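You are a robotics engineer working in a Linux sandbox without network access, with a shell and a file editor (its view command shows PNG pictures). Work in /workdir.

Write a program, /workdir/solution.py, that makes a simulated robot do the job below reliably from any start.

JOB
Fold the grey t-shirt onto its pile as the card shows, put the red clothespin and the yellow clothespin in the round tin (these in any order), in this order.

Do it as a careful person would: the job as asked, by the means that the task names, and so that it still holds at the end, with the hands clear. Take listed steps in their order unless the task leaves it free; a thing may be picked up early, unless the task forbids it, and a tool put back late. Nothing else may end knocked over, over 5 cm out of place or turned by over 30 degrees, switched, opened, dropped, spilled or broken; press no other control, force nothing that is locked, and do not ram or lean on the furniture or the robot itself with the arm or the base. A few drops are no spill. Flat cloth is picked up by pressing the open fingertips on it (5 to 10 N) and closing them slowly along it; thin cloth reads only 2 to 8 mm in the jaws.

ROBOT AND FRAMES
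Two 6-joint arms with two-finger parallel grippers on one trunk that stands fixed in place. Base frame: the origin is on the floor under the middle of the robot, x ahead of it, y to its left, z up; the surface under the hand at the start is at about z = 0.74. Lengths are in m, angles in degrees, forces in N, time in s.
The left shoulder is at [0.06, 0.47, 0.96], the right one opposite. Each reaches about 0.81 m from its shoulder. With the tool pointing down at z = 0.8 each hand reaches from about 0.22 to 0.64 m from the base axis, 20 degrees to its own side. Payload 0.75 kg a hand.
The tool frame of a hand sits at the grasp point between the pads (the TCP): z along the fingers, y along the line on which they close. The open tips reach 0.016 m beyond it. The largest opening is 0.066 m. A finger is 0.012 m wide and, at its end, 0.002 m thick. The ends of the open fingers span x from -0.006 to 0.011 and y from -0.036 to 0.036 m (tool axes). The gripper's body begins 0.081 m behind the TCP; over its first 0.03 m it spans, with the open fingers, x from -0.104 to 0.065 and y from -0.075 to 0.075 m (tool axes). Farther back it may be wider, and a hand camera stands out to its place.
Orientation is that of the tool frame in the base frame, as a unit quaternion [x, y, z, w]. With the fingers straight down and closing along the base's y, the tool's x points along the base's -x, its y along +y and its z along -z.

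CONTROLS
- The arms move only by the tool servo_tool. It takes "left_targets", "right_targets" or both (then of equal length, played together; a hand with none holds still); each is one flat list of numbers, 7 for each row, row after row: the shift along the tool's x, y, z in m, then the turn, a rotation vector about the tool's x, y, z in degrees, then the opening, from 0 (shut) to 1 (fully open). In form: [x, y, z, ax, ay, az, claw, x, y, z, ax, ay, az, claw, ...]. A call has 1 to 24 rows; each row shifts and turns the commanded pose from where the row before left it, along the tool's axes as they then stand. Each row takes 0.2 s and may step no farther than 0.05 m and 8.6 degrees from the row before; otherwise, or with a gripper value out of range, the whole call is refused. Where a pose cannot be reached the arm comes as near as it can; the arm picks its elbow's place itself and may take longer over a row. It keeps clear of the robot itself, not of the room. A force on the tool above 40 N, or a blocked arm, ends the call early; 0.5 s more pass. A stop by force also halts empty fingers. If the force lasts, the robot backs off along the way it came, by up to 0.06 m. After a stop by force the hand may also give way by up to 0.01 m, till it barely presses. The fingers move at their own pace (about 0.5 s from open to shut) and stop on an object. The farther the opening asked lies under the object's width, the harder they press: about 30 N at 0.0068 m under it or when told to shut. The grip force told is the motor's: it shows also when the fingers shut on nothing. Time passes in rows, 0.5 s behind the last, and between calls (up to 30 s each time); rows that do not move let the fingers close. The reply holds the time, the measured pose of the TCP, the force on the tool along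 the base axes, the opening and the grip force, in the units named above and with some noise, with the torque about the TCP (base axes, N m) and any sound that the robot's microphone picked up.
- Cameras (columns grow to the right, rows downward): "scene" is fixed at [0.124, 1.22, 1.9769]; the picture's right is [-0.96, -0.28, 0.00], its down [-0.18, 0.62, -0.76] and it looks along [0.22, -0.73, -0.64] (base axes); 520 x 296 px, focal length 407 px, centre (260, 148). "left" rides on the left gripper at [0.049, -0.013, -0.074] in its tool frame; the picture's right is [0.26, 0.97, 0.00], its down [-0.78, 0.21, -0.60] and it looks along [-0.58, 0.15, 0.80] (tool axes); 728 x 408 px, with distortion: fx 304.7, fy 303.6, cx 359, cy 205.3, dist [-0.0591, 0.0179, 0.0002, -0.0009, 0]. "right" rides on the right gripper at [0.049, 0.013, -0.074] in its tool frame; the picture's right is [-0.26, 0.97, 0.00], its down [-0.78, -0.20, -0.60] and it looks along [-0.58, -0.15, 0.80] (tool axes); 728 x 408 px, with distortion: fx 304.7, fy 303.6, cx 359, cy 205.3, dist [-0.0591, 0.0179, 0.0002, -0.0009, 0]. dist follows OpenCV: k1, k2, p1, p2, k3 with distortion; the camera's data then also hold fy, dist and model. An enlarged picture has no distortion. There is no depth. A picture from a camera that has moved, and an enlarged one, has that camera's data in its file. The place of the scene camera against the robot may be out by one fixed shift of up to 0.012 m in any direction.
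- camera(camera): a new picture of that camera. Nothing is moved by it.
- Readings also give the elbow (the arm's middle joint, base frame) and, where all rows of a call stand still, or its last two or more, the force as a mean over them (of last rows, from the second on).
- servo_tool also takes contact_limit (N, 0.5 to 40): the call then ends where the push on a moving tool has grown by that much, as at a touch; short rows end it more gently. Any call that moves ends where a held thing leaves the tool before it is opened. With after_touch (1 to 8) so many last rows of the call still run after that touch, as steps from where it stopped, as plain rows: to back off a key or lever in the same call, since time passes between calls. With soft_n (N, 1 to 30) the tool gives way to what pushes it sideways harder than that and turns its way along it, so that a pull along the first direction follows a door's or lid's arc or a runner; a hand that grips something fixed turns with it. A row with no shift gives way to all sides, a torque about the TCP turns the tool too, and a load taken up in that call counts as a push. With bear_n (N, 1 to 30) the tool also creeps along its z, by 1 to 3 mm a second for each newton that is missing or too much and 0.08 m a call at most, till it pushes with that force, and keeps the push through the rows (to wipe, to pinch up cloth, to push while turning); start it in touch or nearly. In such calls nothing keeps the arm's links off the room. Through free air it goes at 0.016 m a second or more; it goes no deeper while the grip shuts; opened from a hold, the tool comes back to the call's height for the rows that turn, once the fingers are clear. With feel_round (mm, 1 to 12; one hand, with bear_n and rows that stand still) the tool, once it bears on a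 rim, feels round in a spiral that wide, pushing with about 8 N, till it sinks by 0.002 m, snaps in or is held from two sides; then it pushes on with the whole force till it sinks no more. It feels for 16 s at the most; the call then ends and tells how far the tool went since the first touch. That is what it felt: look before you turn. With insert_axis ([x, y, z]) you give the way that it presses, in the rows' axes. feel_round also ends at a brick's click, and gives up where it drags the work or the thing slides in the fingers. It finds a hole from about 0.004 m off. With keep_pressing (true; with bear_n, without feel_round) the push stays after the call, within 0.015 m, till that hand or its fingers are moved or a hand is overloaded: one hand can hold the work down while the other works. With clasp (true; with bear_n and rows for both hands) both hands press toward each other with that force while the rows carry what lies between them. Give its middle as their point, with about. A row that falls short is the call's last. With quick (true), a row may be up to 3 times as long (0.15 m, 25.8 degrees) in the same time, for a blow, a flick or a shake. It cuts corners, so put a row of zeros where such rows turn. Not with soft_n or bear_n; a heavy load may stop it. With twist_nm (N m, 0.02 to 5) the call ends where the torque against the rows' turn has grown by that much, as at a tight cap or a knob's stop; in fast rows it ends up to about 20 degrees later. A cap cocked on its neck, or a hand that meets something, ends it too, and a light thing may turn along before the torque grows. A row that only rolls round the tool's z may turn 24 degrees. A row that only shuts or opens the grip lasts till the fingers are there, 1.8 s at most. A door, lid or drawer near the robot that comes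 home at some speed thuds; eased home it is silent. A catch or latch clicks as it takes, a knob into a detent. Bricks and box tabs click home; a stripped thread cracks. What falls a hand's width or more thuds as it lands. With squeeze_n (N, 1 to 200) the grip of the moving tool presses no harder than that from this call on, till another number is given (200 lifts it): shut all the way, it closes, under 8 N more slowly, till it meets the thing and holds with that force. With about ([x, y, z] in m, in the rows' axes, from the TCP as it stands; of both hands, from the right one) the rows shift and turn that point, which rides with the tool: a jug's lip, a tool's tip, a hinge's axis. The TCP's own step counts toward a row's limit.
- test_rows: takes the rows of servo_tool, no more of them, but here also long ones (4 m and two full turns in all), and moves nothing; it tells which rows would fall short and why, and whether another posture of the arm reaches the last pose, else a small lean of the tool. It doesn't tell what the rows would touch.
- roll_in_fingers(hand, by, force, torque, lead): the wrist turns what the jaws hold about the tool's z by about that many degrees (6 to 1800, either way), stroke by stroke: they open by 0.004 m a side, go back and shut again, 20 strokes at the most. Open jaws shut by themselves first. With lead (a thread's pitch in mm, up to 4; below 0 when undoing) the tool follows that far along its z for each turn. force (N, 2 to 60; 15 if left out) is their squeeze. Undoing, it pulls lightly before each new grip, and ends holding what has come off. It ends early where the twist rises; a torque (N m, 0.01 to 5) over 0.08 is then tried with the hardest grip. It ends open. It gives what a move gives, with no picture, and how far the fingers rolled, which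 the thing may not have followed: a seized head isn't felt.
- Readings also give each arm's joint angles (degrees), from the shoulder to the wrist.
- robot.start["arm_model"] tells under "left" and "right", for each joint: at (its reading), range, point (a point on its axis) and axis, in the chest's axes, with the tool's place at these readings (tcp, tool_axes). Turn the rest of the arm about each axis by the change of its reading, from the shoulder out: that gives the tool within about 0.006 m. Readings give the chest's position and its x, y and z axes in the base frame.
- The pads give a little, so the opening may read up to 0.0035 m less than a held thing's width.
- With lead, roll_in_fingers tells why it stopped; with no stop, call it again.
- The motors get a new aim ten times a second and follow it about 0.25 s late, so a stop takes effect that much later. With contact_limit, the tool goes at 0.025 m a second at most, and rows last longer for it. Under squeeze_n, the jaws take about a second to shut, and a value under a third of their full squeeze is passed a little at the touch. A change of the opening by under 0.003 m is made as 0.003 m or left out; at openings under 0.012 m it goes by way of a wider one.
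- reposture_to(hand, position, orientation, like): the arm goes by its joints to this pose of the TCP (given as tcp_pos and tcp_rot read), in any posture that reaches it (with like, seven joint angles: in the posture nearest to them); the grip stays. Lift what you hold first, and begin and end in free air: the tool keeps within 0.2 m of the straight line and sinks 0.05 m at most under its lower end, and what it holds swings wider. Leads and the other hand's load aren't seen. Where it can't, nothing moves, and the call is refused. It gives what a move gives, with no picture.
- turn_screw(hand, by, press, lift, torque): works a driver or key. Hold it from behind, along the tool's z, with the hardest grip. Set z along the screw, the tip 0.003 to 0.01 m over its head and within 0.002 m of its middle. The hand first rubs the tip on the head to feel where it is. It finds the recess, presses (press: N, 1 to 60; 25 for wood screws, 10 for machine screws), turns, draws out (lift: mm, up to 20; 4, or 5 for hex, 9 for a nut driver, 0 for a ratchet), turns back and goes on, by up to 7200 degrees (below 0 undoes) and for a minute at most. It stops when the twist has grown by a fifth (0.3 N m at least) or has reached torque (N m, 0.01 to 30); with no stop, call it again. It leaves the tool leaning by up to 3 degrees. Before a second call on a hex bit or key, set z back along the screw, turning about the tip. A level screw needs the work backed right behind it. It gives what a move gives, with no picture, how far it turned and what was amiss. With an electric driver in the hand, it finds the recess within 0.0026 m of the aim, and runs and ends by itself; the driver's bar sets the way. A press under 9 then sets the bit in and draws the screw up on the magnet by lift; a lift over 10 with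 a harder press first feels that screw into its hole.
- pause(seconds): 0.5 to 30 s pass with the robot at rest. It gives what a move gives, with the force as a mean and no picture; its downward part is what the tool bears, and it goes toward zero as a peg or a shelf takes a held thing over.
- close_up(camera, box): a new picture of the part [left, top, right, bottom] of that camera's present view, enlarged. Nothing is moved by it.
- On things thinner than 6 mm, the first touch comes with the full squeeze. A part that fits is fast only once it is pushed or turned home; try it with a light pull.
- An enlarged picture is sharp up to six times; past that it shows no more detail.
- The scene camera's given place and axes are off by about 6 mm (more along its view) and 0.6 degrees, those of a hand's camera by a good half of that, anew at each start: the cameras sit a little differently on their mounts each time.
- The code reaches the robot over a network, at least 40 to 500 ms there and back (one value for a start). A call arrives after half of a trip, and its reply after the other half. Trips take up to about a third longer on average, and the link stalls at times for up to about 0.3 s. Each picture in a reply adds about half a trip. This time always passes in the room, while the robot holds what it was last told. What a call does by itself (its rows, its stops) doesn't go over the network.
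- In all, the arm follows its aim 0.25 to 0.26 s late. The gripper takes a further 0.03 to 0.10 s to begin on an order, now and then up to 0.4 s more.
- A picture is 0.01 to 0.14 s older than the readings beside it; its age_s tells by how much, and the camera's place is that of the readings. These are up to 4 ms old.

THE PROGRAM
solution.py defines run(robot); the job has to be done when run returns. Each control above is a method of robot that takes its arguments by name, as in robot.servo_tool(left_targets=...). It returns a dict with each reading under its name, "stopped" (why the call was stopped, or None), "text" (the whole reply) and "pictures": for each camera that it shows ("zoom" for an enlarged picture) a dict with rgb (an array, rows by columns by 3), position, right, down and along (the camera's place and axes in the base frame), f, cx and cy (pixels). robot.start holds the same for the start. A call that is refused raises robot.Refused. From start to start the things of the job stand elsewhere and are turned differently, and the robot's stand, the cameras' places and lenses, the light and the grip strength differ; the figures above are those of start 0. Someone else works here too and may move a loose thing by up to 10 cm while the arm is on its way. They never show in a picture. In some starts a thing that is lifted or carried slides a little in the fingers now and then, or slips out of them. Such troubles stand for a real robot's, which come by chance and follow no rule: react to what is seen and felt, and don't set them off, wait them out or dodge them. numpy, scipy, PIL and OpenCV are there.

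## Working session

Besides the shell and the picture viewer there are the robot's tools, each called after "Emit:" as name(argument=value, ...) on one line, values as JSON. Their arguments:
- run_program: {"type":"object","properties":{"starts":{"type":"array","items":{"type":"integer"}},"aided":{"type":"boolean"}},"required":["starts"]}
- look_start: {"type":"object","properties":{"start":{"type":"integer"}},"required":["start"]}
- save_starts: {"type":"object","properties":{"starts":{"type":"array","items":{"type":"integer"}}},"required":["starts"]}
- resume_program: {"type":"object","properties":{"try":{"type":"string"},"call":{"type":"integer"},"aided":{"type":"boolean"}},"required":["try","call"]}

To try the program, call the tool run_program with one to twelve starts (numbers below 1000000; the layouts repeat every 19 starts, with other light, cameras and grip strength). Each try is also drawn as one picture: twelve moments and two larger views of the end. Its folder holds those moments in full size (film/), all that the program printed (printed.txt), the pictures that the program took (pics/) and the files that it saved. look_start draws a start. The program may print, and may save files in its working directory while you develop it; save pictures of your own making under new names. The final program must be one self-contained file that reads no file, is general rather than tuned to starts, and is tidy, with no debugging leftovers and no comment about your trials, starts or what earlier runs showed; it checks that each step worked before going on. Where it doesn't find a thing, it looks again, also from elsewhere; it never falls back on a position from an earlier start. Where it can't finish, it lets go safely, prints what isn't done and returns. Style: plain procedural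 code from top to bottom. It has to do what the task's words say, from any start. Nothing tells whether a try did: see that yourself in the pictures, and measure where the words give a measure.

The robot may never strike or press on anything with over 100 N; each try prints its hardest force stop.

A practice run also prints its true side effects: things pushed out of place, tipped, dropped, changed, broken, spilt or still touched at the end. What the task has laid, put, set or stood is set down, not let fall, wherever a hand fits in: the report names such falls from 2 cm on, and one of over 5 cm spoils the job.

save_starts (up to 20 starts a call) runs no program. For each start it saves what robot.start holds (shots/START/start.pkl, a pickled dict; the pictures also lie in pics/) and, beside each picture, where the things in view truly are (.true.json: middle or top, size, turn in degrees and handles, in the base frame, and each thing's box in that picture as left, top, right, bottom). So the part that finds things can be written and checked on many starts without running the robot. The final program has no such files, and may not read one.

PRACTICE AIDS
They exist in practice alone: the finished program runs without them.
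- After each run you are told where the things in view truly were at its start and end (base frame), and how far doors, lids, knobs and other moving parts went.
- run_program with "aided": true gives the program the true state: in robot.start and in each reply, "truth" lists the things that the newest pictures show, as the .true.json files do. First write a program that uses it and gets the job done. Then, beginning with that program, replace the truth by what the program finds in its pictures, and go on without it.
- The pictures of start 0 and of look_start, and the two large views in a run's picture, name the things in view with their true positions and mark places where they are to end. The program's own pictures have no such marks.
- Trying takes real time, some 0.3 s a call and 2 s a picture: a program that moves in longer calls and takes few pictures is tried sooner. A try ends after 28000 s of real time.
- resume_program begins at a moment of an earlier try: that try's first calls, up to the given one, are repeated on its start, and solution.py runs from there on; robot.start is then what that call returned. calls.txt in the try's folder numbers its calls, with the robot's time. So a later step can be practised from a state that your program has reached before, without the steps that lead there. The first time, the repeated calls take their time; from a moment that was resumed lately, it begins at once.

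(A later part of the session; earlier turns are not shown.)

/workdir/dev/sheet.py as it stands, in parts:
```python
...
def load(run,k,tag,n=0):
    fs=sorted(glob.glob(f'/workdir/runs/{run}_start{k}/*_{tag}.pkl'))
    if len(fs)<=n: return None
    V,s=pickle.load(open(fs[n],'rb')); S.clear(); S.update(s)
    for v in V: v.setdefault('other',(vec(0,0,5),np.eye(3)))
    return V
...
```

```bash
cd /workdir && cat dev/dbg.py dev/wrap.py dev/var1.py dev/st2.py dev/build.sh; sed -n 1,60p runs/016_start3/notes.txt | cut -c1-220
```

```text
# ---- development only
import os, pickle, time, json
_call = call
LOG = []
T0 = time.time()
def call(name, **arguments):
    t = time.time()
    reply = _call(name, **arguments)
    LOG.append((name, arguments, {k: v for k, v in reply.items() if k != "pictures"}, time.time() - t))
    if reply.get("truth"): S["truth"] = reply["truth"]
    if reply.get("stopped") or "out of reach" in reply.get("text", ""):
        note("STOP", name, reply.get("stopped"), reply["text"][:160].replace("\n", " "), reply["text"][-200:].replace("\n", " "))
    return reply
def note(*a):
    with np.printoptions(precision=4, suppress=True, linewidth=200), open("notes.txt", "a") as f:
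        print(f"#{len(LOG)} t={S['reply']['t']:.0f} real={time.time()-T0:.0f}", *a, file=f)
def keep(name, obj):
    pickle.dump(obj, open(f"{len(LOG):03d}_{name}.pkl", "wb"))
def startno():
    import re
    return int(re.search(r"start(\d+)", os.getcwd()).group(1))
def thing(name, truth=None):
    for t in truth or S["truth"]:
        if t["name"] == name: return t
def dump():
    pickle.dump(LOG, open("log.pkl", "wb"))
# ---- development wrappers
LIMIT = 3500
_call2 = call
def call(name, **a):
    if time.time() - T0 > LIMIT and not S.get("over"):
        S["over"] = 1; raise RuntimeError("time")
    return _call2(name, **a)
def tr(tag=""):
    t = [t for t in S.get("truth") or [] if t["name"] == "grey t-shirt"]
    if t: note(tag, {k: v for k, v in t[0].items() if k not in ("name", "box")})
def snap(tag, centre=(0.45, 0.0, 0.85), r=0.42):
    c = S["robot"].start["pictures"].get("scene") or S.get("scene")
    if c is None: c = call("camera", camera="scene")["pictures"]["scene"]
    S["scene"] = c
    d = (vec(*centre) - c["position"]) @ np.array([c["right"], c["down"], c["along"]]).T
    u, v, s = c["cx"] + c["f"] * d[0] / d[2], c["cy"] + c["f"] * d[1] / d[2], c["f"] * r / d[2]
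    H, W = c["rgb"].shape[:2]
    box = [int(max(u - s, 0)), int(max(v - 0.75 * s, 0)), int(min(u + s, W)), int(min(v + 0.75 * s, H))]
    try:
        im = call("close_up", camera="scene", box=box)["pictures"]["zoom"]["rgb"]
        cv2.imwrite(f"{len(LOG):03d}_{tag}.jpg", im[..., ::-1])
    except S["robot"].Refused as e: note("snap refused", e)
def state(): return {k: v for k, v in S.items() if k not in ("robot", "reply", "scene")}
_find_shirt = find_shirt
def find_shirt(views, *a, **k):
    if "things" in S: keep("see", (views, state())); tr("see")
    if S.get("snaps") == 2 and len(views) == 2: snap("flat", (0.42, 0.02, 0.75), 0.26)
    return _find_shirt(views, *a, **k)
def logged(name, show=lambda r: r, after=None):
    f = globals()[name]
    def g(*a, **k):
        note(">", name)
        r = f(*a, **k)
        note("<", name, show(r))
        if after: after()
        return r
    globals()[name] = g
_fit = fit_pattern
def fit_pattern(*a):
    f = _fit(*a)
    note("fit", round(heading(f["up"])), f["hem"], "gap", round(f["gap"], 4), "edge", round(f["edge"], 2), "print", round(area(a[0]["print"]), 4))
    return f
_try = try_pinch
def try_pinch(grips, *a):
    t = time.time(); _try(grips, *a)
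    note("pinch", a, "real", round(time.time() - t), [(h, g[0], round(S["closing"].get(h, 0)), "lean", round(np.degrees(np.arccos(min(1, -where(h)[1][2, 2])))), "op", opening(h), S["reply"][h + "_grasp_force"], "tips", fingertips(*where(h))) for h, g in grips.items()])
_move = move
def move(*way, **k):
    ok = _move(*way, **k)
    if k: return ok
    held = [h for h in HANDS if holds(h) and h in S["closing"] and S.get("snaps")]
    if held and any(h in w for w in way for h in held) and max(height(h) for h in held) > 0.15:
        p = np.mean([fingertips(*where(h)) for h in held], axis=0)
        snap("hang", (p[0], p[1], (p[2] + TABLE) / 2), 0.42 if len(held) > 1 else 0.28)
    return ok
_let_go = let_go
def let_go(*hands):
    if hands and S.get("snaps") == 2 and holds(*hands):
        p = np.mean([fingertips(*where(h)) for h in hands], axis=0); snap("release", p + (0.04, 0, 0), 0.3)
        note("release at", [fingertips(*where(h)) for h in hands], [opening(h) for h in hands])
    _let_go(*hands)
def zoom_view(hand, xy, z, more, swing):
    azimuth = bearing(hand, xy)
    def pose(lean):
        R = tipped(tool(azimuth + 90, lean, azimuth), swing, azimuth + 90)
        return at(xy, z) - R @ (0.5 * vec(-0.225, 0.103 * SIDE[hand], 0.969) + vec(0.049, -0.013 * SIDE[hand], -0.074)), R
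    lean = next((l for l in range(0, 60, 2) if reaches(hand, *pose(l))), 60) + more
    move({hand: (*pose(lean), 1.0)}, {"rows": 2})
    u = 364 + 19 * SIDE[hand]
    picture = call("close_up", camera=hand, box=[u - 150, 0, u + 150, 168])["pictures"]["zoom"]
    picture.setdefault("dist", [0] * 5); picture.setdefault("fy", picture["f"])
    return {"hand": hand, "picture": picture, "joints": read_joints(hand, S["reply"]), "lean": lean, "other": where(other(hand)), "clear": np.ones(picture["rgb"].shape[:2], np.uint8)}
def see_pile():
    views = [zoom_view("right", S["pile"]["middle"], 0.8, *a) for a in ((0, -12), (0, 12), (16, 0))]
    keep("zoom", (views, state())); tr("pile"); snap("pile", at(S["pile"]["middle"], 0.78), 0.2)
def setsnaps(n): return lambda: S.update(snaps=n)
for n in ("take_from_heap", "take_corner", "take_tail", "open_out", "near_fold", "fold_far_side", "fold_hem", "bring", "put_in_tin", "is_in_tin", "fold_shirt"): logged(n)
logged("box_of", lambda b: "L %.3f W %.3f F %.2f" % (b["length"], b["width"], b["full"]))
_look_at = look_at
def look_at(hand, xy, distance):
    views = _look_at(hand, xy, distance)
    if distance == 0.45: keep("pile", (views, state())); tr("wiped")
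    return views
_see_print = see_print
def see_print():
    r = _see_print(); note("print", r); return r
_wipe = wipe
def wipe(*a):
    _wipe(*a); note("wipe", vec(*a[0], *a[1]), a[2:])
_smooth = smooth_on_pile
def smooth_on_pile():
    S["snaps"] = 0; rise(["right"], 0.2); see_pile(); r = _smooth(); see_print(); see_pile(); return r
logged("put_on_pile")
logged("far_corner", lambda r: (r[0], r[1]["gap"]))
logged("clear_work_area", lambda r: S["things"], after=setsnaps(1))
_near = turn_over
def turn_over(*a):
    S["snaps"] = 2; note("> turn_over, face up", S["face up"]); r = _near(*a); note("< turn_over", r); return r
_lay = lay
def lay(*a):
    r = _lay(*a); note("lay", a, r, "apart %.3f" % hands_apart(), [(opening(h), S["reply"][h + "_force"]) for h in HANDS]); return r
_run = run
def run(robot):
    try:
        variant(startno()); _run(robot)
    except Exception:
        import traceback
        note(traceback.format_exc()); print("EXC")
    finally:
        dump()
STARTS = [0, 1, 2, 3, 4, 5, 8, 10, 11, 12, 14, 17]
def variant(k):
    i = (STARTS + [k]).index(k) % 12
    V["touch"] = [(0.016, 0.5), (0.008, 2.5)][i % 2]
    V["air lean"] = (0, -25)[i // 2 % 2]
    V["release"], V["drag"] = [(0.08, 0.04), (0.08, 0.02), (0.06, 0.03)][i // 4]
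    print(list(V.values()))
import sys,pickle,time; sys.path.insert(0,'/workdir/dev')
from big import *
def relief(views,res=0.002,half=0.15):
    steps=np.arange(half,-half,-res); c=S['pile']['collar']
    xy=S['pile']['middle']+steps[:,None,None]*c+steps[None,:,None]*across(c)
    level=lambda z: np.dstack([xy,np.broadcast_to(z,xy.shape[:2])])
    grains=[]
    for v in views:
        g=np.log(v['picture']['rgb'].astype(np.float32).mean(2)+5)
        g=cv2.GaussianBlur(g,(0,0),1.5)-cv2.GaussianBlur(g,(0,0),5.0)
        grains.append(g/np.sqrt(cv2.GaussianBlur(g*g,(0,0),4.0)+1e-5))
    zs=np.arange(TABLE-.012,TABLE+.125,0.002)
    pix=[[pixels_of(v,level(z))[0] for z in zs] for v in views]
    def stack(i,shift=(0,0),every=1): return np.array([cv2.remap(grains[i],p[::every,::every]+np.float32(shift),None,cv2.INTER_LINEAR) for p in pix[i]])
    def blur(a,s): return np.array([cv2.GaussianBlur(x,(0,0),s) for x in a])
    st=[stack(0)]; small=[stack(0,every=2)]; shifts=[]
    for i in range(1,len(views)):
        best=(0,0)
        for stepsize in (3,1):
            cand=[(best[0]+a*stepsize,best[1]+b*stepsize) for a in (-2,-1,0,1,2) for b in (-2,-1,0,1,2)]
            sc=[blur(sum(small)*stack(i,c,2),2).max(0)[15:-15,15:-15].mean()-5e-4*np.hypot(*c) for c in cand]
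            best=cand[int(np.argmax(sc))]
        shifts.append((best,round(max(sc),2))); st.append(stack(i,best)); small.append(stack(i,best,2))
    score=sum(a*b for a,b in itertools.combinations(st,2))/3
    score=blur(score,2.0)
    cost=np.moveaxis(1-score,0,-1); total=np.zeros_like(cost)
    for flip,T in itertools.product((1,-1),(0,1)):
        C=(cost.swapaxes(0,1) if T else cost)[::flip]; out=(total.swapaxes(0,1) if T else total)[::flip]; L=C[0]
        for r in range(len(C)):
            m=L.min(1,keepdims=True); P=np.pad(L,((0,0),(2,2)),constant_values=99)
            L=C[r]+np.minimum.reduce([L,P[:,1:-3]+.15,P[:,3:-1]+.15,P[:,:-4]+.4,P[:,4:]+.4,np.broadcast_to(m+3,L.shape)])-m; out[r]+=L
    idx=total.argmin(2); H=cv2.medianBlur(zs[idx].astype(np.float32),5); conf=np.take_along_axis(score,idx[None],0)[0]
    rgb=cv2.remap(views[0]['picture']['rgb'],pixels_of(views[0],level(H))[0],None,cv2.INTER_LINEAR)
    return H,conf,rgb,shifts
if __name__=='__main__':
    ims=[]
    for a in sys.argv[2].split(','):
      for n in (0,1):
        V=load(sys.argv[1],a,'zoom',n)
        if V is None: continue
        t=time.time(); H,c,rgb,sh=relief(V); tz=[t for t in S['truth'] if t['name']=='grey t-shirt'][0]['top_z']
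        print(a,n,round(time.time()-t,1),sh,[v['lean'] for v in V],np.percentile(H[25:-25,25:-25],(5,50,99.5)),'true top',tz)
        hm=cv2.applyColorMap(np.clip((H-.77)/.08*255,0,255).astype(np.uint8),cv2.COLORMAP_TURBO); cv2.rectangle(hm,(21,14),(129,136),(255,255,255),1)
        ims+=[(255*(rgb[...,::-1]/255)**.7).astype(np.uint8),hm]
    mont(ims,'/workdir/v/a.png',6,250)
#!/bin/bash
# build.sh parts... -> solution.py
cd /workdir; : > solution.py; for f in "$@"; do cat $f >> solution.py; printf '\n\n' >> solution.py; done; python3 -m py_compile solution.py
#30 t=29 real=97 see {'centre': [0.562, -0.346, 0.766], 'corners': [[0.529, -0.476, 0.77], [0.682, -0.347, 0.743], [0.594, -0.2, 0.748], [0.433, -0.341, 0.745]], 'top_z': 0.82, 'own_corners': [[0.503, -0.352, 0.746], [0.
#30 t=29 real=98 > clear_work_area
#30 t=29 real=98 > bring
#47 t=72 real=167 < bring False
#47 t=72 real=167 > bring
#60 t=99 real=216 < bring True
#62 t=104 real=225 > bring
#72 t=125 real=273 < bring True
#72 t=125 real=273 < clear_work_area {'tin': (array([ 0.32, -0.39]), 0.0), 'red': (array([ 0.2829, -0.8122]), -33.726372662479626), 'yellow': (array([0.6554, 0.1592]), 59.516808332931866)}
#72 t=125 real=273 > fold_shirt
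#75 t=129 real=282 see {'centre': [0.562, -0.346, 0.766], 'corners': [[0.529, -0.476, 0.77], [0.682, -0.347, 0.743], [0.594, -0.2, 0.748], [0.433, -0.341, 0.745]], 'top_z': 0.82, 'own_corners': [[0.503, -0.352, 0.746], [
#75 t=129 real=282 > box_of
#75 t=129 real=282 < box_of L 0.226 W 0.219 F 0.74
#75 t=129 real=282 fit 96 [0.572  0.3713] gap 0.0492 edge 0.74 print 0.0007
#75 t=129 real=282 > open_out
#75 t=129 real=282 > take_from_heap
#77 t=138 real=374 pinch (0.6, 6.0, 0.0) real 92 [('right', array([ 0.5913, -0.2222]), 157, 'lean', 1, 'op', 0.0035, 23.5, 'tips', array([ 0.5891, -0.2229,  0.7643]))]
#82 t=147 real=497 see {'centre': [0.459, -0.135, 0.755], 'corners': [[0.354, -0.248, 0.745], [0.586, -0.333, 0.746], [0.56, 0.008, 0.742], [0.36, 0.127, 0.752]], 'top_z': 0.799, 'own_corners': [[0.434, -0.226, 0.745], [
#85 t=159 real=600 pinch (0.6, 6.0, 0.0) real 103 [('left', array([0.4402, 0.0521]), -29, 'lean', 1, 'op', 0.0032, 22.9, 'tips', array([0.4361, 0.0548, 0.7583]))]
#85 t=159 real=600 < take_from_heap True
#85 t=159 real=600 > take_tail
#90 t=168 real=912 see {'centre': [0.402, 0.208, 0.824], 'corners': [[0.391, 0.005, 0.746], [0.423, -0.011, 0.742], [0.426, 0.339, 0.938], [0.275, 0.234, 0.742]], 'top_z': 1.047, 'own_corners': [[0.284, 0.214, 0.745], [0
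#94 t=183 real=1359 pinch (0.6, 6.0, 0.0) real 448 [('right', array([0.4134, 0.015 ]), -172, 'lean', 5, 'op', 0.0046, 5.0, 'tips', array([0.4116, 0.0138, 0.7645]))]
#94 t=183 real=1359 < take_tail 0.44300001824469726
#97 t=190 real=1468 lay (0.44300001824469726, (0.24, 0.31), np.float64(0.019999999999999997)) True apart 0.436 [(0.0027, [1.7, -1.6, 4.4]), (0.0043, [1.4, 2.3, 4.7])]
#101 t=198 real=1544 see {'centre': [0.365, 0.017, 0.757], 'corners': [[0.271, -0.216, 0.769], [0.557, -0.062, 0.75], [0.377, 0.272, 0.755], [0.276, 0.225, 0.762]], 'top_z': 0.794, 'own_corners': [[0.557, -0.062, 0.75], 
#101 t=198 real=1544 > far_corner
#101 t=198 real=1544 fit 129 [ 0.4167 -0.1547] gap 0.0078 edge 0.38 print 0.0014
#101 t=198 real=1544 fit 60 [ 0.133  -0.2472] gap 0.0075 edge 0.38 print 0.0014
#101 t=198 real=1544 fit -48 [0.0821 0.1549] gap 0.0253 edge 0.38 print 0.0014
#101 t=198 real=1544 < far_corner ('hem', np.float64(0.008154116865254538))
#103 t=206 real=1635 pinch (0.6, 6.0, 0.0) real 91 [('right', array([ 0.5342, -0.055 ]), 102, 'lean', 14, 'op', 0.0032, 22.6, 'tips', array([ 0.5324, -0.0553,  0.7633]))]
#106 t=214 real=1739 lay (0.40520691977622764, (0.27, 0.385), np.float64(0.06)) True apart 0.398 [(0.0027, [1.5, -3.1, 4.6]), (0.003, [1.2, 2.4, 4.0])]
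#107 t=216 real=1760 < open_out None
#111 t=224 real=1777 see {'centre': [0.414, 0.088, 0.745], 'corners': [[0.564, -0.174, 0.747], [0.665, 0.205, 0.744], [0.269, 0.27, 0.752], [0.265, -0.155, 0.742]], 'top_z': 0.781, 'own_corners': [[0.305, -0.149, 0.757],
#111 t=224 real=1777 > box_of
#111 t=224 real=1777 < box_of L 0.470 W 0.379 F 0.81
#111 t=224 real=1777 fit 90 [ 0.396 -0.166] gap 0.0063 edge 0.91 print 0.0043
#111 t=224 real=1777 > turn_over, face up True
#114 t=241 real=1877 pinch (0.6, 6.0, 0.0) real 100 [('left', array([0.4868, 0.2654]), 7, 'lean', 1, 'op', 0.0032, 22.7, 'tips', array([0.4799, 0.2658, 0.758 ])), ('right', array([ 0.4966, -0.1475]), 177, 'lean', 2, 'op'
#117 t=248 real=1961 lay (0.42849231235043056, (0.27, 0.385), np.float64(0.06)) True apart 0.422 [(0.0032, [2.4, -1.5, 4.1]), (0.0032, [1.2, 1.6, 3.7])]
#118 t=248 real=1963 release at [array([0.2893, 0.2702, 0.759 ]), array([ 0.2888, -0.1518,  0.7594])] [0.0032, 0.0032]
#119 t=250 real=1978 < turn_over None
#122 t=256 real=1987 see {'centre': [0.397, 0.084, 0.745], 'corners': [[0.275, -0.175, 0.744], [0.533, -0.169, 0.749], [0.612, 0.213, 0.745], [0.283, 0.297, 0.757]], 'top_z': 0.762, 'own_corners': [[0.527, -0.17, 0.742],
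#123 t=256 real=1988 > box_of
#123 t=256 real=1988 < box_of L 0.483 W 0.342 F 0.78
#123 t=256 real=1988 fit 92 [ 0.364  -0.1699] gap 0.0027 edge 0.83 print 0.0
#123 t=256 real=1988 > near_fold
#123 t=256 real=1988 < near_fold None
#123 t=256 real=1988 > turn_over, face up False
#126 t=272 real=2062 STOP servo_tool stopped in row 9 (right hand): the held thing left the tool; the commanded pose is now the measured one t: 271.6 left_tcp_pos: [0.4712, 0.2576, 0.7583] left_tcp_rot: [0.706, 0.708, 0.
#127 t=273 real=2077 pinch (0.6, 6.0, 0.0) real 89 [('left', array([0.4722, 0.263 ]), 1, 'lean', 1, 'op', 0.0035, 22.9, 'tips', array([0.468 , 0.2626, 0.7592])), ('right', array([ 0.4639, -0.151 ]), -178, 'lean', 1, 'op'
#130 t=280 real=2169 lay (0.42849231235043056, (0.27, 0.385), np.float64(0.06)) True apart 0.422 [(0.0035, [2.0, -1.7, 4.8]), (0.0035, [0.9, 2.5, 4.4])]
#131 t=280 real=2172 release at [array([0.2903, 0.2722, 0.7597]), array([ 0.2888, -0.1499,  0.7604])] [0.0035, 0.0035]
#132 t=282 real=2189 < turn_over None
#135 t=288 real=2199 see {'centre': [0.398, 0.089, 0.745], 'corners': [[0.535, -0.172, 0.748], [0.628, 0.198, 0.744], [0.284, 0.304, 0.756], [0.266, -0.166, 0.752]], 'top_z': 0.767, 'own_corners': [[0.34, -0.16, 0.747], 
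#136 t=288 real=2200 > box_of
#136 t=288 real=2200 < box_of L 0.484 W 0.350 F 0.80
#136 t=288 real=2200 fit 90 [ 0.368 -0.166] gap 0.0036 edge 0.83 print 0.0015
#136 t=288 real=2200 > turn_over, face up True
```

```bash
cd /workdir && sed -n 28,50p runs/016_start3/calls.txt | cut -c1-200; ls runs/016_start3 runs/016_start3/pics | head -120 | tr '\n' ' '; cat dev/big.py dev/big2.py dev/mont.py dev/flow.py dev/seq.py dev/wipes.py; python - <<'E'
import pickle
L=pickle.load(open('/workdir/runs/016_start3/log.pkl','rb'))
for i in range(30,48):
    n,a,r,t=L[i]
    print(i,n,{k:len(v)//7 if isinstance(v,list) else v for k,v in a.items()},r.get('left_tcp_pos'),r.get('left_opening'),r.get('right_tcp_pos'),r.get('right_opening'),r.get('stopped'),[ (t['name'][:6],t.get('centre')) for t in r.get('truth') or [] if 'pin' in t['name']])
E
```

```text
28 29.4 s servo_tool
29 29.5 s camera
30 29.7 s camera
31 40.1 s servo_tool
32 44.0 s servo_tool
33 44.1 s camera
34 45.6 s servo_tool
35 46.9 s servo_tool
36 49.0 s servo_tool
37 51.6 s servo_tool
38 53.2 s servo_tool
39 56.3 s servo_tool
40 59.5 s servo_tool
41 59.6 s camera
42 62.8 s servo_tool
43 64.0 s servo_tool
44 66.1 s servo_tool
45 68.6 s servo_tool
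46 72.0 s servo_tool
47 72.2 s camera
48 74.7 s servo_tool
49 77.3 s servo_tool
50 77.4 s camera
runs/016_start3: 030_see.pkl 075_see.pkl 082_see.pkl 088_hang.jpg 090_see.pkl 094_hang.jpg 096_hang.jpg 101_see.pkl 105_hang.jpg 111_see.pkl 116_hang.jpg 118_release.jpg 122_see.pkl 123_flat.jpg 129_hang.jpg 131_release.jpg 135_see.pkl 136_flat.jpg 141_hang.jpg 143_release.jpg 147_see.pkl 148_flat.jpg 152_release.jpg 156_see.pkl 157_flat.jpg 161_release.jpg 165_see.pkl 166_flat.jpg 171_hang.jpg 173_release.jpg 180_zoom.pkl 181_pile.jpg 183_pile.pkl 188_pile.pkl calls.txt film film.png log.pkl notes.txt pics printed.txt solution.py  runs/016_start3/pics: 000_left.json 000_left.png 000_right.json 000_right.png 000_scene.json 000_scene.png 002_left.json 002_left.png 003_right.json 003_right.png 005_left.json 005_left.png 006_right.json 006_right.png 009_left.json 009_left.png 010_right.json 010_right.png 013_left.json 013_left.png 014_right.json 014_right.png 016_left.json 016_left.png 017_right.json 017_right.png 020_left.json 020_left.png 021_right.json 021_right.png 023_left.json 023_left.png 024_right.json 024_right.png 027_left.json 027_left.png 028_right.json 028_right.png 030_left.json 030_left.png 031_right.json 031_right.png 034_left.json 034_left.png 035_right.json 035_right.png 039_left.json 039_left.png 050_left.json 050_left.png 058_left.json 058_left.png 062_right.json 062_right.png 075_right.json 075_right.png 078_right.json 078_right.png 080_right.json 080_right.png 091_right.json 091_right.png 093_left.json 093_left.png 094_right.json 094_right.png 102_left.json 102_left.png 103_right.json 103_right.png 111_zoom.json 111_zoom.png 113_right.json 113_right.png 119_zoom.json import sys; sys.path.insert(0,'/workdir/dev')
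from sheet import *
def fine(V,box,z=TABLE+.004,res=0.0007):
    X,Y=np.meshgrid(np.arange(box[1],box[0],-res),np.arange(box[3],box[2],-res),indexing='ij'); P=np.dstack([X,Y,X*0+z]); best=np.full(X.shape,9.); out=np.zeros(X.shape+(3,),np.uint8)
    for v in V:
        px,place=pixels_of(v,P); sl=np.hypot(X-place[0],Y-place[1])/(place[2]-z); ok=(cv2.remap(v['clear'],px,None,cv2.INTER_NEAREST)>0)&(sl<best)
        out[ok]=cv2.remap(v['picture']['rgb'],px,None,cv2.INTER_CUBIC)[ok]; best[ok]=sl[ok]
    out=(255*(out/255)**0.6).astype(np.uint8)[...,::-1].copy()
    for x in np.arange(np.ceil(box[0]/.05)*.05,box[1],.05):
        for y in np.arange(np.ceil(box[2]/.05)*.05,box[3],.05): cv2.circle(out,(int((box[3]-y)/res),int((box[1]-x)/res)),1,(0,0,255),-1)
        cv2.putText(out,'%.2f'%x,(0,int((box[1]-x)/res)+4),0,.4,(255,0,0),1)
    for y in np.arange(np.ceil(box[2]/.05)*.05,box[3],.05): cv2.putText(out,'%.2f'%y,(int((box[3]-y)/res)-14,10),0,.4,(255,0,0),1)
    return out
if __name__=='__main__':
    ims=[]
    for a in sys.argv[1:]:
        r,k,t,*n=a.split(':'); ims.append(fine(load(r,k,t,int(n[0]) if n else 0),(.18,.72,-.3,.34)))
    mont(ims,'/workdir/v/a.png',2,ims[0].shape[1])
import sys; sys.path.insert(0,'/workdir/dev')
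from big import *
box=eval(sys.argv[1]); res=float(sys.argv[2]); cols=int(sys.argv[3]); ims=[]
for a in sys.argv[4:]:
    r,k,t,*n=a.split(':'); V=load(r,k,t,int(n[0]) if n else 0)
    if V is None: continue
    b=box
    if len(box)==1:
        sh=find_shirt(V); m=GRID[sh['mask']].mean(0) if t!='pile' else S['pile']['middle']; b=(m[0]-box[0],m[0]+box[0],m[1]-box[0],m[1]+box[0])
    im=fine(V,b,res=res,z=TABLE+(.004 if t!='pile' else .055))
    tt=[t for t in S.get('truth',[]) if t['name']=='grey t-shirt']
    if tt and 'own_corners' in tt[0]:
        for p,col in zip(tt[0]['own_corners']+[tt[0]['neck']],[(255,0,0),(0,0,255),(0,200,255),(255,120,0),(0,255,0)]): cv2.circle(im,(int((b[3]-p[1])/res),int((b[1]-p[0])/res)),4,col[::-1],-1)
    cv2.putText(im,a,(40,30),0,.6,(0,0,255),2); ims.append(im)
mont(ims,'/workdir/v/a.png',cols,ims[0].shape[1])
import sys,cv2,numpy as np,glob,os
def mont(fs,out,cols=3,w=640):
    ims=[]
    for f in fs:
        im=cv2.imread(f) if isinstance(f,str) else f
        if im is None: continue
        im=cv2.resize(im,(w,int(round(w*im.shape[0]/im.shape[1]))),interpolation=cv2.INTER_AREA if im.shape[1]>w else cv2.INTER_CUBIC)
        if isinstance(f,str): cv2.putText(im,f.replace('runs/','').replace('pics/','').replace('.png','').replace('/workdir/',''),(3,13),0,0.45,(0,255,0),1,cv2.LINE_AA)
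        ims.append(im)
    H=max(i.shape[0] for i in ims)
    ims=[np.pad(i,((0,H-i.shape[0]),(0,0),(0,0))) for i in ims]
    while len(ims)%cols: ims.append(ims[0]*0)
    cv2.imwrite(out,np.vstack([np.hstack(ims[i:i+cols]) for i in range(0,len(ims),cols)]))
if __name__=='__main__':
    mont(sys.argv[3:],'/workdir/v/a.png',int(sys.argv[1]),int(sys.argv[2]))
import sys,re
run=sys.argv[1]
for k in sys.argv[2].split(','):
    out=[]
    for l in open(f'/workdir/runs/{run}_start{k}/notes.txt'):
        m=re.match(r'#(\d+) t=\d+ real=(\d+) (.*)',l)
        if not m: continue
        n,r,t=m.groups()
        if t.startswith('> ') and t.split()[1].strip(',') in('take_from_heap','take_corner','turn_over','fold_far_side','fold_hem','put_on_pile'): out.append(f"{t.split()[1].strip(',').replace('take_','').replace('fold_','')}@{r}")
        elif t.startswith('< far_corner'): out.append(re.search(r"\((None|'[a-z ]+')",t)[1])
        elif t.startswith('STOP'): out.append(f'STOP#{n}')
        elif t.startswith('wipe '): out.append('w')
        elif t.startswith('< fold_shirt'): out.append(f'done@{r}')
        elif t.startswith('pinch') and "'op', 0.0," in t: out.append('miss')
        elif 'Traceback' in t: out.append('EXC')
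    print(k,' '.join(out),'end',r)
"""seq.py run starts [w] [first] [count]: all 'see' charts of runs, one row a start"""
import sys; sys.path.insert(0,'/workdir/dev')
from sheet import *
run,ks=sys.argv[1],sys.argv[2].split(','); w=int(sys.argv[3]) if len(sys.argv)>3 else 240
a=int(sys.argv[4]) if len(sys.argv)>4 else 1; n=int(sys.argv[5]) if len(sys.argv)>5 else 8
ims=[]
for k in ks:
    fs=sorted(glob.glob(f'/workdir/runs/{run}_start{k}/*_see.pkl'))
    for i in range(a,a+n):
        im=tile(run,k,'see',i,box=(.17,.75,-.34,.38))
        if i<len(fs): cv2.putText(im,'#'+os.path.basename(fs[i])[:3],(3,40),0,0.7,(0,0,255),2)
        ims.append(im)
mont(ims,'/workdir/v/a.png',int(sys.argv[6]) if len(sys.argv)>6 else n,w)
"""wipes.py run starts [cols] : pile charts in the pile's axes, with the next wipe drawn"""
import sys; sys.path.insert(0,'/workdir/dev')
from big import *
def pile_tile(V,res=0.0016,half=0.15,z=None):
    c,m=S['pile']['collar'],S['pile']['middle']; st=np.arange(half,-half,-res)
    xy=m+st[:,None,None]*c+st[None,:,None]*across(c); P=np.dstack([xy,np.full(xy.shape[:2],z or .8)])
    v=V[0]; im=cv2.remap(v['picture']['rgb'],pixels_of(v,P)[0],None,cv2.INTER_CUBIC); im=(255*(im/255)**.7).astype(np.uint8)[...,::-1].copy()
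    px=lambda s,a:(int((half-s)/res),int((half-a)/res))
    cv2.rectangle(im,px(.1075,.122),px(-.1075,-.122),(0,160,0),1)
    t=[t for t in S.get('truth',[]) if t['name']=='grey t-shirt']
    if t:
        t=t[0]
        for p,col in zip(t['own_corners']+[t['neck']],[(255,0,0),(0,0,255),(0,200,255),(255,120,0),(0,255,0)]): d=p[:2]-m; cv2.circle(im,px(d@across(c),d@c),2,col[::-1],-1)
        cv2.putText(im,'%.0f %.2f'%((t['top_z']-.781)*1000,t['lies_open']),(3,im.shape[0]-4),0,.45,(0,0,255),1,cv2.LINE_AA)
    return im,px
if __name__=='__main__':
    run=sys.argv[1]; cols=int(sys.argv[3]) if len(sys.argv)>3 else 8; ims=[]
    for k in sys.argv[2].split(','):
        notes=open(f'/workdir/runs/{run}_start{k}/notes.txt').read()
        W=[(int(m[1]),[float(x) for x in m[2].split()]) for m in re.finditer(r'#(\d+) .* wipe \[(.*?)\]',notes)]
        nums=[int(os.path.basename(f)[:3]) for f in sorted(glob.glob(f'/workdir/runs/{run}_start{k}/*_pile.pkl'))]; row=[]
        for n,a in enumerate(nums[:cols]):
            im,px=pile_tile(load(run,k,'pile',n),res=0.3*cols/1500)
            for c,w in W:
                if a<c<(nums+[9999])[n+1]: cv2.arrowedLine(im,px(*w[:2]),px(*w[2:]),(255,0,255),1,tipLength=.25)
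            cv2.putText(im,k,(3,14),0,.5,(0,0,255),1); row.append(im)
        if row: ims+=row+[row[0]*0]*(cols-len(row))
    mont(ims,'/workdir/v/a.png',cols,ims[0].shape[1])
30 servo_tool {'right_targets': 11} [0.2409, 0.2222, 1.3653] 0.0659 [0.2937, -0.4178, 1.0559] 0.0659 None [('red cl', [0.37, -0.082, 0.745]), ('yellow', [0.512, 0.132, 0.745])]
31 servo_tool {'left_targets': 16} [0.4732, 0.1632, 1.0144] 0.0659 [0.2938, -0.4187, 1.0544] 0.0659 None [('red cl', [0.37, -0.082, 0.745]), ('yellow', [0.512, 0.132, 0.745])]
32 camera {'camera': 'left'} None None None None None [('red cl', [0.37, -0.082, 0.745]), ('yellow', [0.512, 0.132, 0.745])]
33 servo_tool {'left_targets': 4} [0.5136, 0.1315, 0.8944] 0.04 [0.2937, -0.4187, 1.0542] 0.0659 None [('red cl', [0.37, -0.082, 0.745]), ('yellow', [0.512, 0.132, 0.745])]
34 servo_tool {'left_targets': 3} [0.5159, 0.1293, 0.7886] 0.04 [0.2937, -0.4188, 1.054] 0.0659 None [('red cl', [0.37, -0.082, 0.745]), ('yellow', [0.512, 0.132, 0.745])]
35 servo_tool {'left_targets': 5} [0.5132, 0.1314, 0.7612] 0.0135 [0.2937, -0.4186, 1.0536] 0.0659 None [('red cl', [0.37, -0.082, 0.745]), ('yellow', [0.511, 0.131, 0.745])]
36 servo_tool {'left_targets': 10} [0.5787, 0.1789, 0.7834] 0.0135 [0.2937, -0.4187, 1.0533] 0.0659 None [('red cl', [0.37, -0.082, 0.745]), ('yellow', [0.578, 0.177, 0.768])]
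37 servo_tool {'left_targets': 5} [0.58, 0.1799, 0.761] 0.0135 [0.2937, -0.4188, 1.0531] 0.0659 None [('red cl', [0.37, -0.082, 0.745]), ('yellow', [0.579, 0.178, 0.746])]
38 servo_tool {'left_targets': 6} [0.578, 0.1819, 0.8892] 0.0392 [0.2934, -0.4188, 1.0529] 0.0659 None [('red cl', [0.37, -0.082, 0.745]), ('yellow', [0.578, 0.179, 0.745])]
39 servo_tool {'left_targets': 13} [0.5238, 0.21, 0.9976] 0.0659 [0.2934, -0.4189, 1.0527] 0.0659 None [('red cl', [0.37, -0.082, 0.745]), ('yellow', [0.578, 0.179, 0.745])]
40 camera {'camera': 'left'} None None None None None [('red cl', [0.37, -0.082, 0.745]), ('yellow', [0.578, 0.179, 0.745])]
41 servo_tool {'left_targets': 12} [0.5717, 0.1743, 0.8917] 0.0392 [0.2934, -0.4189, 1.0526] 0.0659 None [('red cl', [0.37, -0.082, 0.745]), ('yellow', [0.578, 0.179, 0.745])]
42 servo_tool {'left_targets': 3} [0.5734, 0.1726, 0.7852] 0.0392 [0.2934, -0.419, 1.0525] 0.0659 None [('red cl', [0.37, -0.082, 0.745]), ('yellow', [0.631, 0.164, 0.745])]
43 servo_tool {'left_targets': 5} [0.5713, 0.1761, 0.7584] 0.0 [0.2935, -0.419, 1.0524] 0.0659 None [('red cl', [0.37, -0.082, 0.745]), ('yellow', [0.656, 0.157, 0.745])]
44 servo_tool {'left_targets': 6} [0.5359, 0.1546, 0.8754] 0.0397 [0.2935, -0.419, 1.0524] 0.0659 None [('red cl', [0.37, -0.082, 0.745]), ('yellow', [0.656, 0.157, 0.745])]
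45 servo_tool {'left_targets': 14} [0.5209, 0.2108, 0.9962] 0.0659 [0.2934, -0.4194, 1.0523] 0.0659 None [('red cl', [0.37, -0.082, 0.745]), ('yellow', [0.656, 0.157, 0.745])]
46 camera {'camera': 'left'} None None None None None [('red cl', [0.37, -0.082, 0.745]), ('yellow', [0.656, 0.157, 0.745])]
47 servo_tool {'left_targets': 7} [0.3005, 0.4177, 1.052] 0.0659 [0.2934, -0.4194, 1.0522] 0.0659 None [('red cl', [0.37, -0.082, 0.745]), ('yellow', [0.656, 0.157, 0.745])]
```

```bash
cd /workdir && python dev/wipes.py 016 1,2,3,5,8 8 && cp v/a.png v/w.png && python dev/st2.py 016 1,2,3,5,8 && cp v/a.png v/s.png; for k in 1 2 5 8; do grep -a ' pile {' runs/016_start$k/notes.txt | tail -1 | cut -c1-700; done
```

```text
1 0 1.2 [((6, -1), np.float64(0.55)), ((5, 6), np.float64(1.13))] [0, 0, 16] [0.786 0.802 0.832] true top 0.844
1 1 1.2 [((5, 0), np.float64(0.63)), ((4, 6), np.float64(1.25))] [0, 0, 16] [0.788 0.796 0.81 ] true top 0.825
2 0 1.3 [((5, -2), np.float64(0.56)), ((3, 2), np.float64(1.2))] [4, 4, 18] [0.786 0.8   0.828] true top 0.848
2 1 1.3 [((4, -1), np.float64(0.64)), ((3, 2), np.float64(1.31))] [4, 4, 18] [0.786 0.794 0.814] true top 0.822
3 0 1.3 [((5, -2), np.float64(0.55)), ((3, 2), np.float64(1.19))] [2, 2, 16] [0.784 0.804 0.82 ] true top 0.828
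5 0 1.3 [((5, -2), np.float64(0.48)), ((3, 3), np.float64(0.98))] [2, 2, 18] [0.784 0.806 0.826] true top 0.842
5 1 1.3 [((1, 0), np.float64(0.51)), ((1, 2), np.float64(1.01))] [2, 2, 18] [0.788 0.804 0.814] true top 0.821
8 0 1.3 [((2, -1), np.float64(0.46)), ((0, 0), np.float64(0.95))] [0, 0, 16] [0.77  0.822 0.844] true top 0.844
8 1 1.2 [((6, -3), np.float64(0.55)), ((3, 3), np.float64(1.14))] [0, 0, 16] [0.79  0.808 0.832] true top 0.843
#198 t=401 real=2893 pile {'centre': [0.409, -0.665, 0.794], 'corners': [[0.357, -0.793, 0.807], [0.526, -0.763, 0.786], [0.498, -0.544, 0.778], [0.278, -0.6, 0.794]], 'top_z': 0.825, 'own_corners': [[0.496, -0.601, 0.785], [0.54, -0.735, 0.78], [0.432, -0.602, 0.802], [0.422, -0.698, 0.788]], 'lies_open': 0.29, 'neck': [0.499, -0.627, 0.783]}
#212 t=451 real=3124 pile {'centre': [0.463, -0.675, 0.794], 'corners': [[0.415, -0.806, 0.797], [0.619, -0.72, 0.785], [0.543, -0.533, 0.78], [0.32, -0.63, 0.798]], 'top_z': 0.822, 'own_corners': [[0.522, -0.592, 0.784], [0.583, -0.712, 0.783], [0.515, -0.615, 0.797], [0.5, -0.698, 0.786]], 'lies_open': 0.3, 'neck': [0.575, -0.608, 0.767]}
#210 t=468 real=3053 pile {'centre': [0.423, -0.614, 0.796], 'corners': [[0.526, -0.712, 0.793], [0.563, -0.557, 0.79], [0.324, -0.503, 0.795], [0.32, -0.7, 0.809]], 'top_z': 0.821, 'own_corners': [[0.52, -0.564, 0.783], [0.507, -0.665, 0.789], [0.47, -0.576, 0.804], [0.434, -0.659, 0.797]], 'lies_open': 0.27, 'neck': [0.551, -0.63, 0.783]}
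#196 t=408 real=3091 pile {'centre': [0.393, -0.564, 0.797], 'corners': [[0.326, -0.662, 0.81], [0.502, -0.642, 0.796], [0.493, -0.473, 0.801], [0.284, -0.473, 0.802]], 'top_z': 0.843, 'own_corners': [[0.46, -0.524, 0.785], [0.462, -0.607, 0.783], [0.423, -0.526, 0.809], [0.403, -0.614, 0.794]], 'lies_open': 0.24, 'neck': [0.499, -0.536, 0.783]}
```

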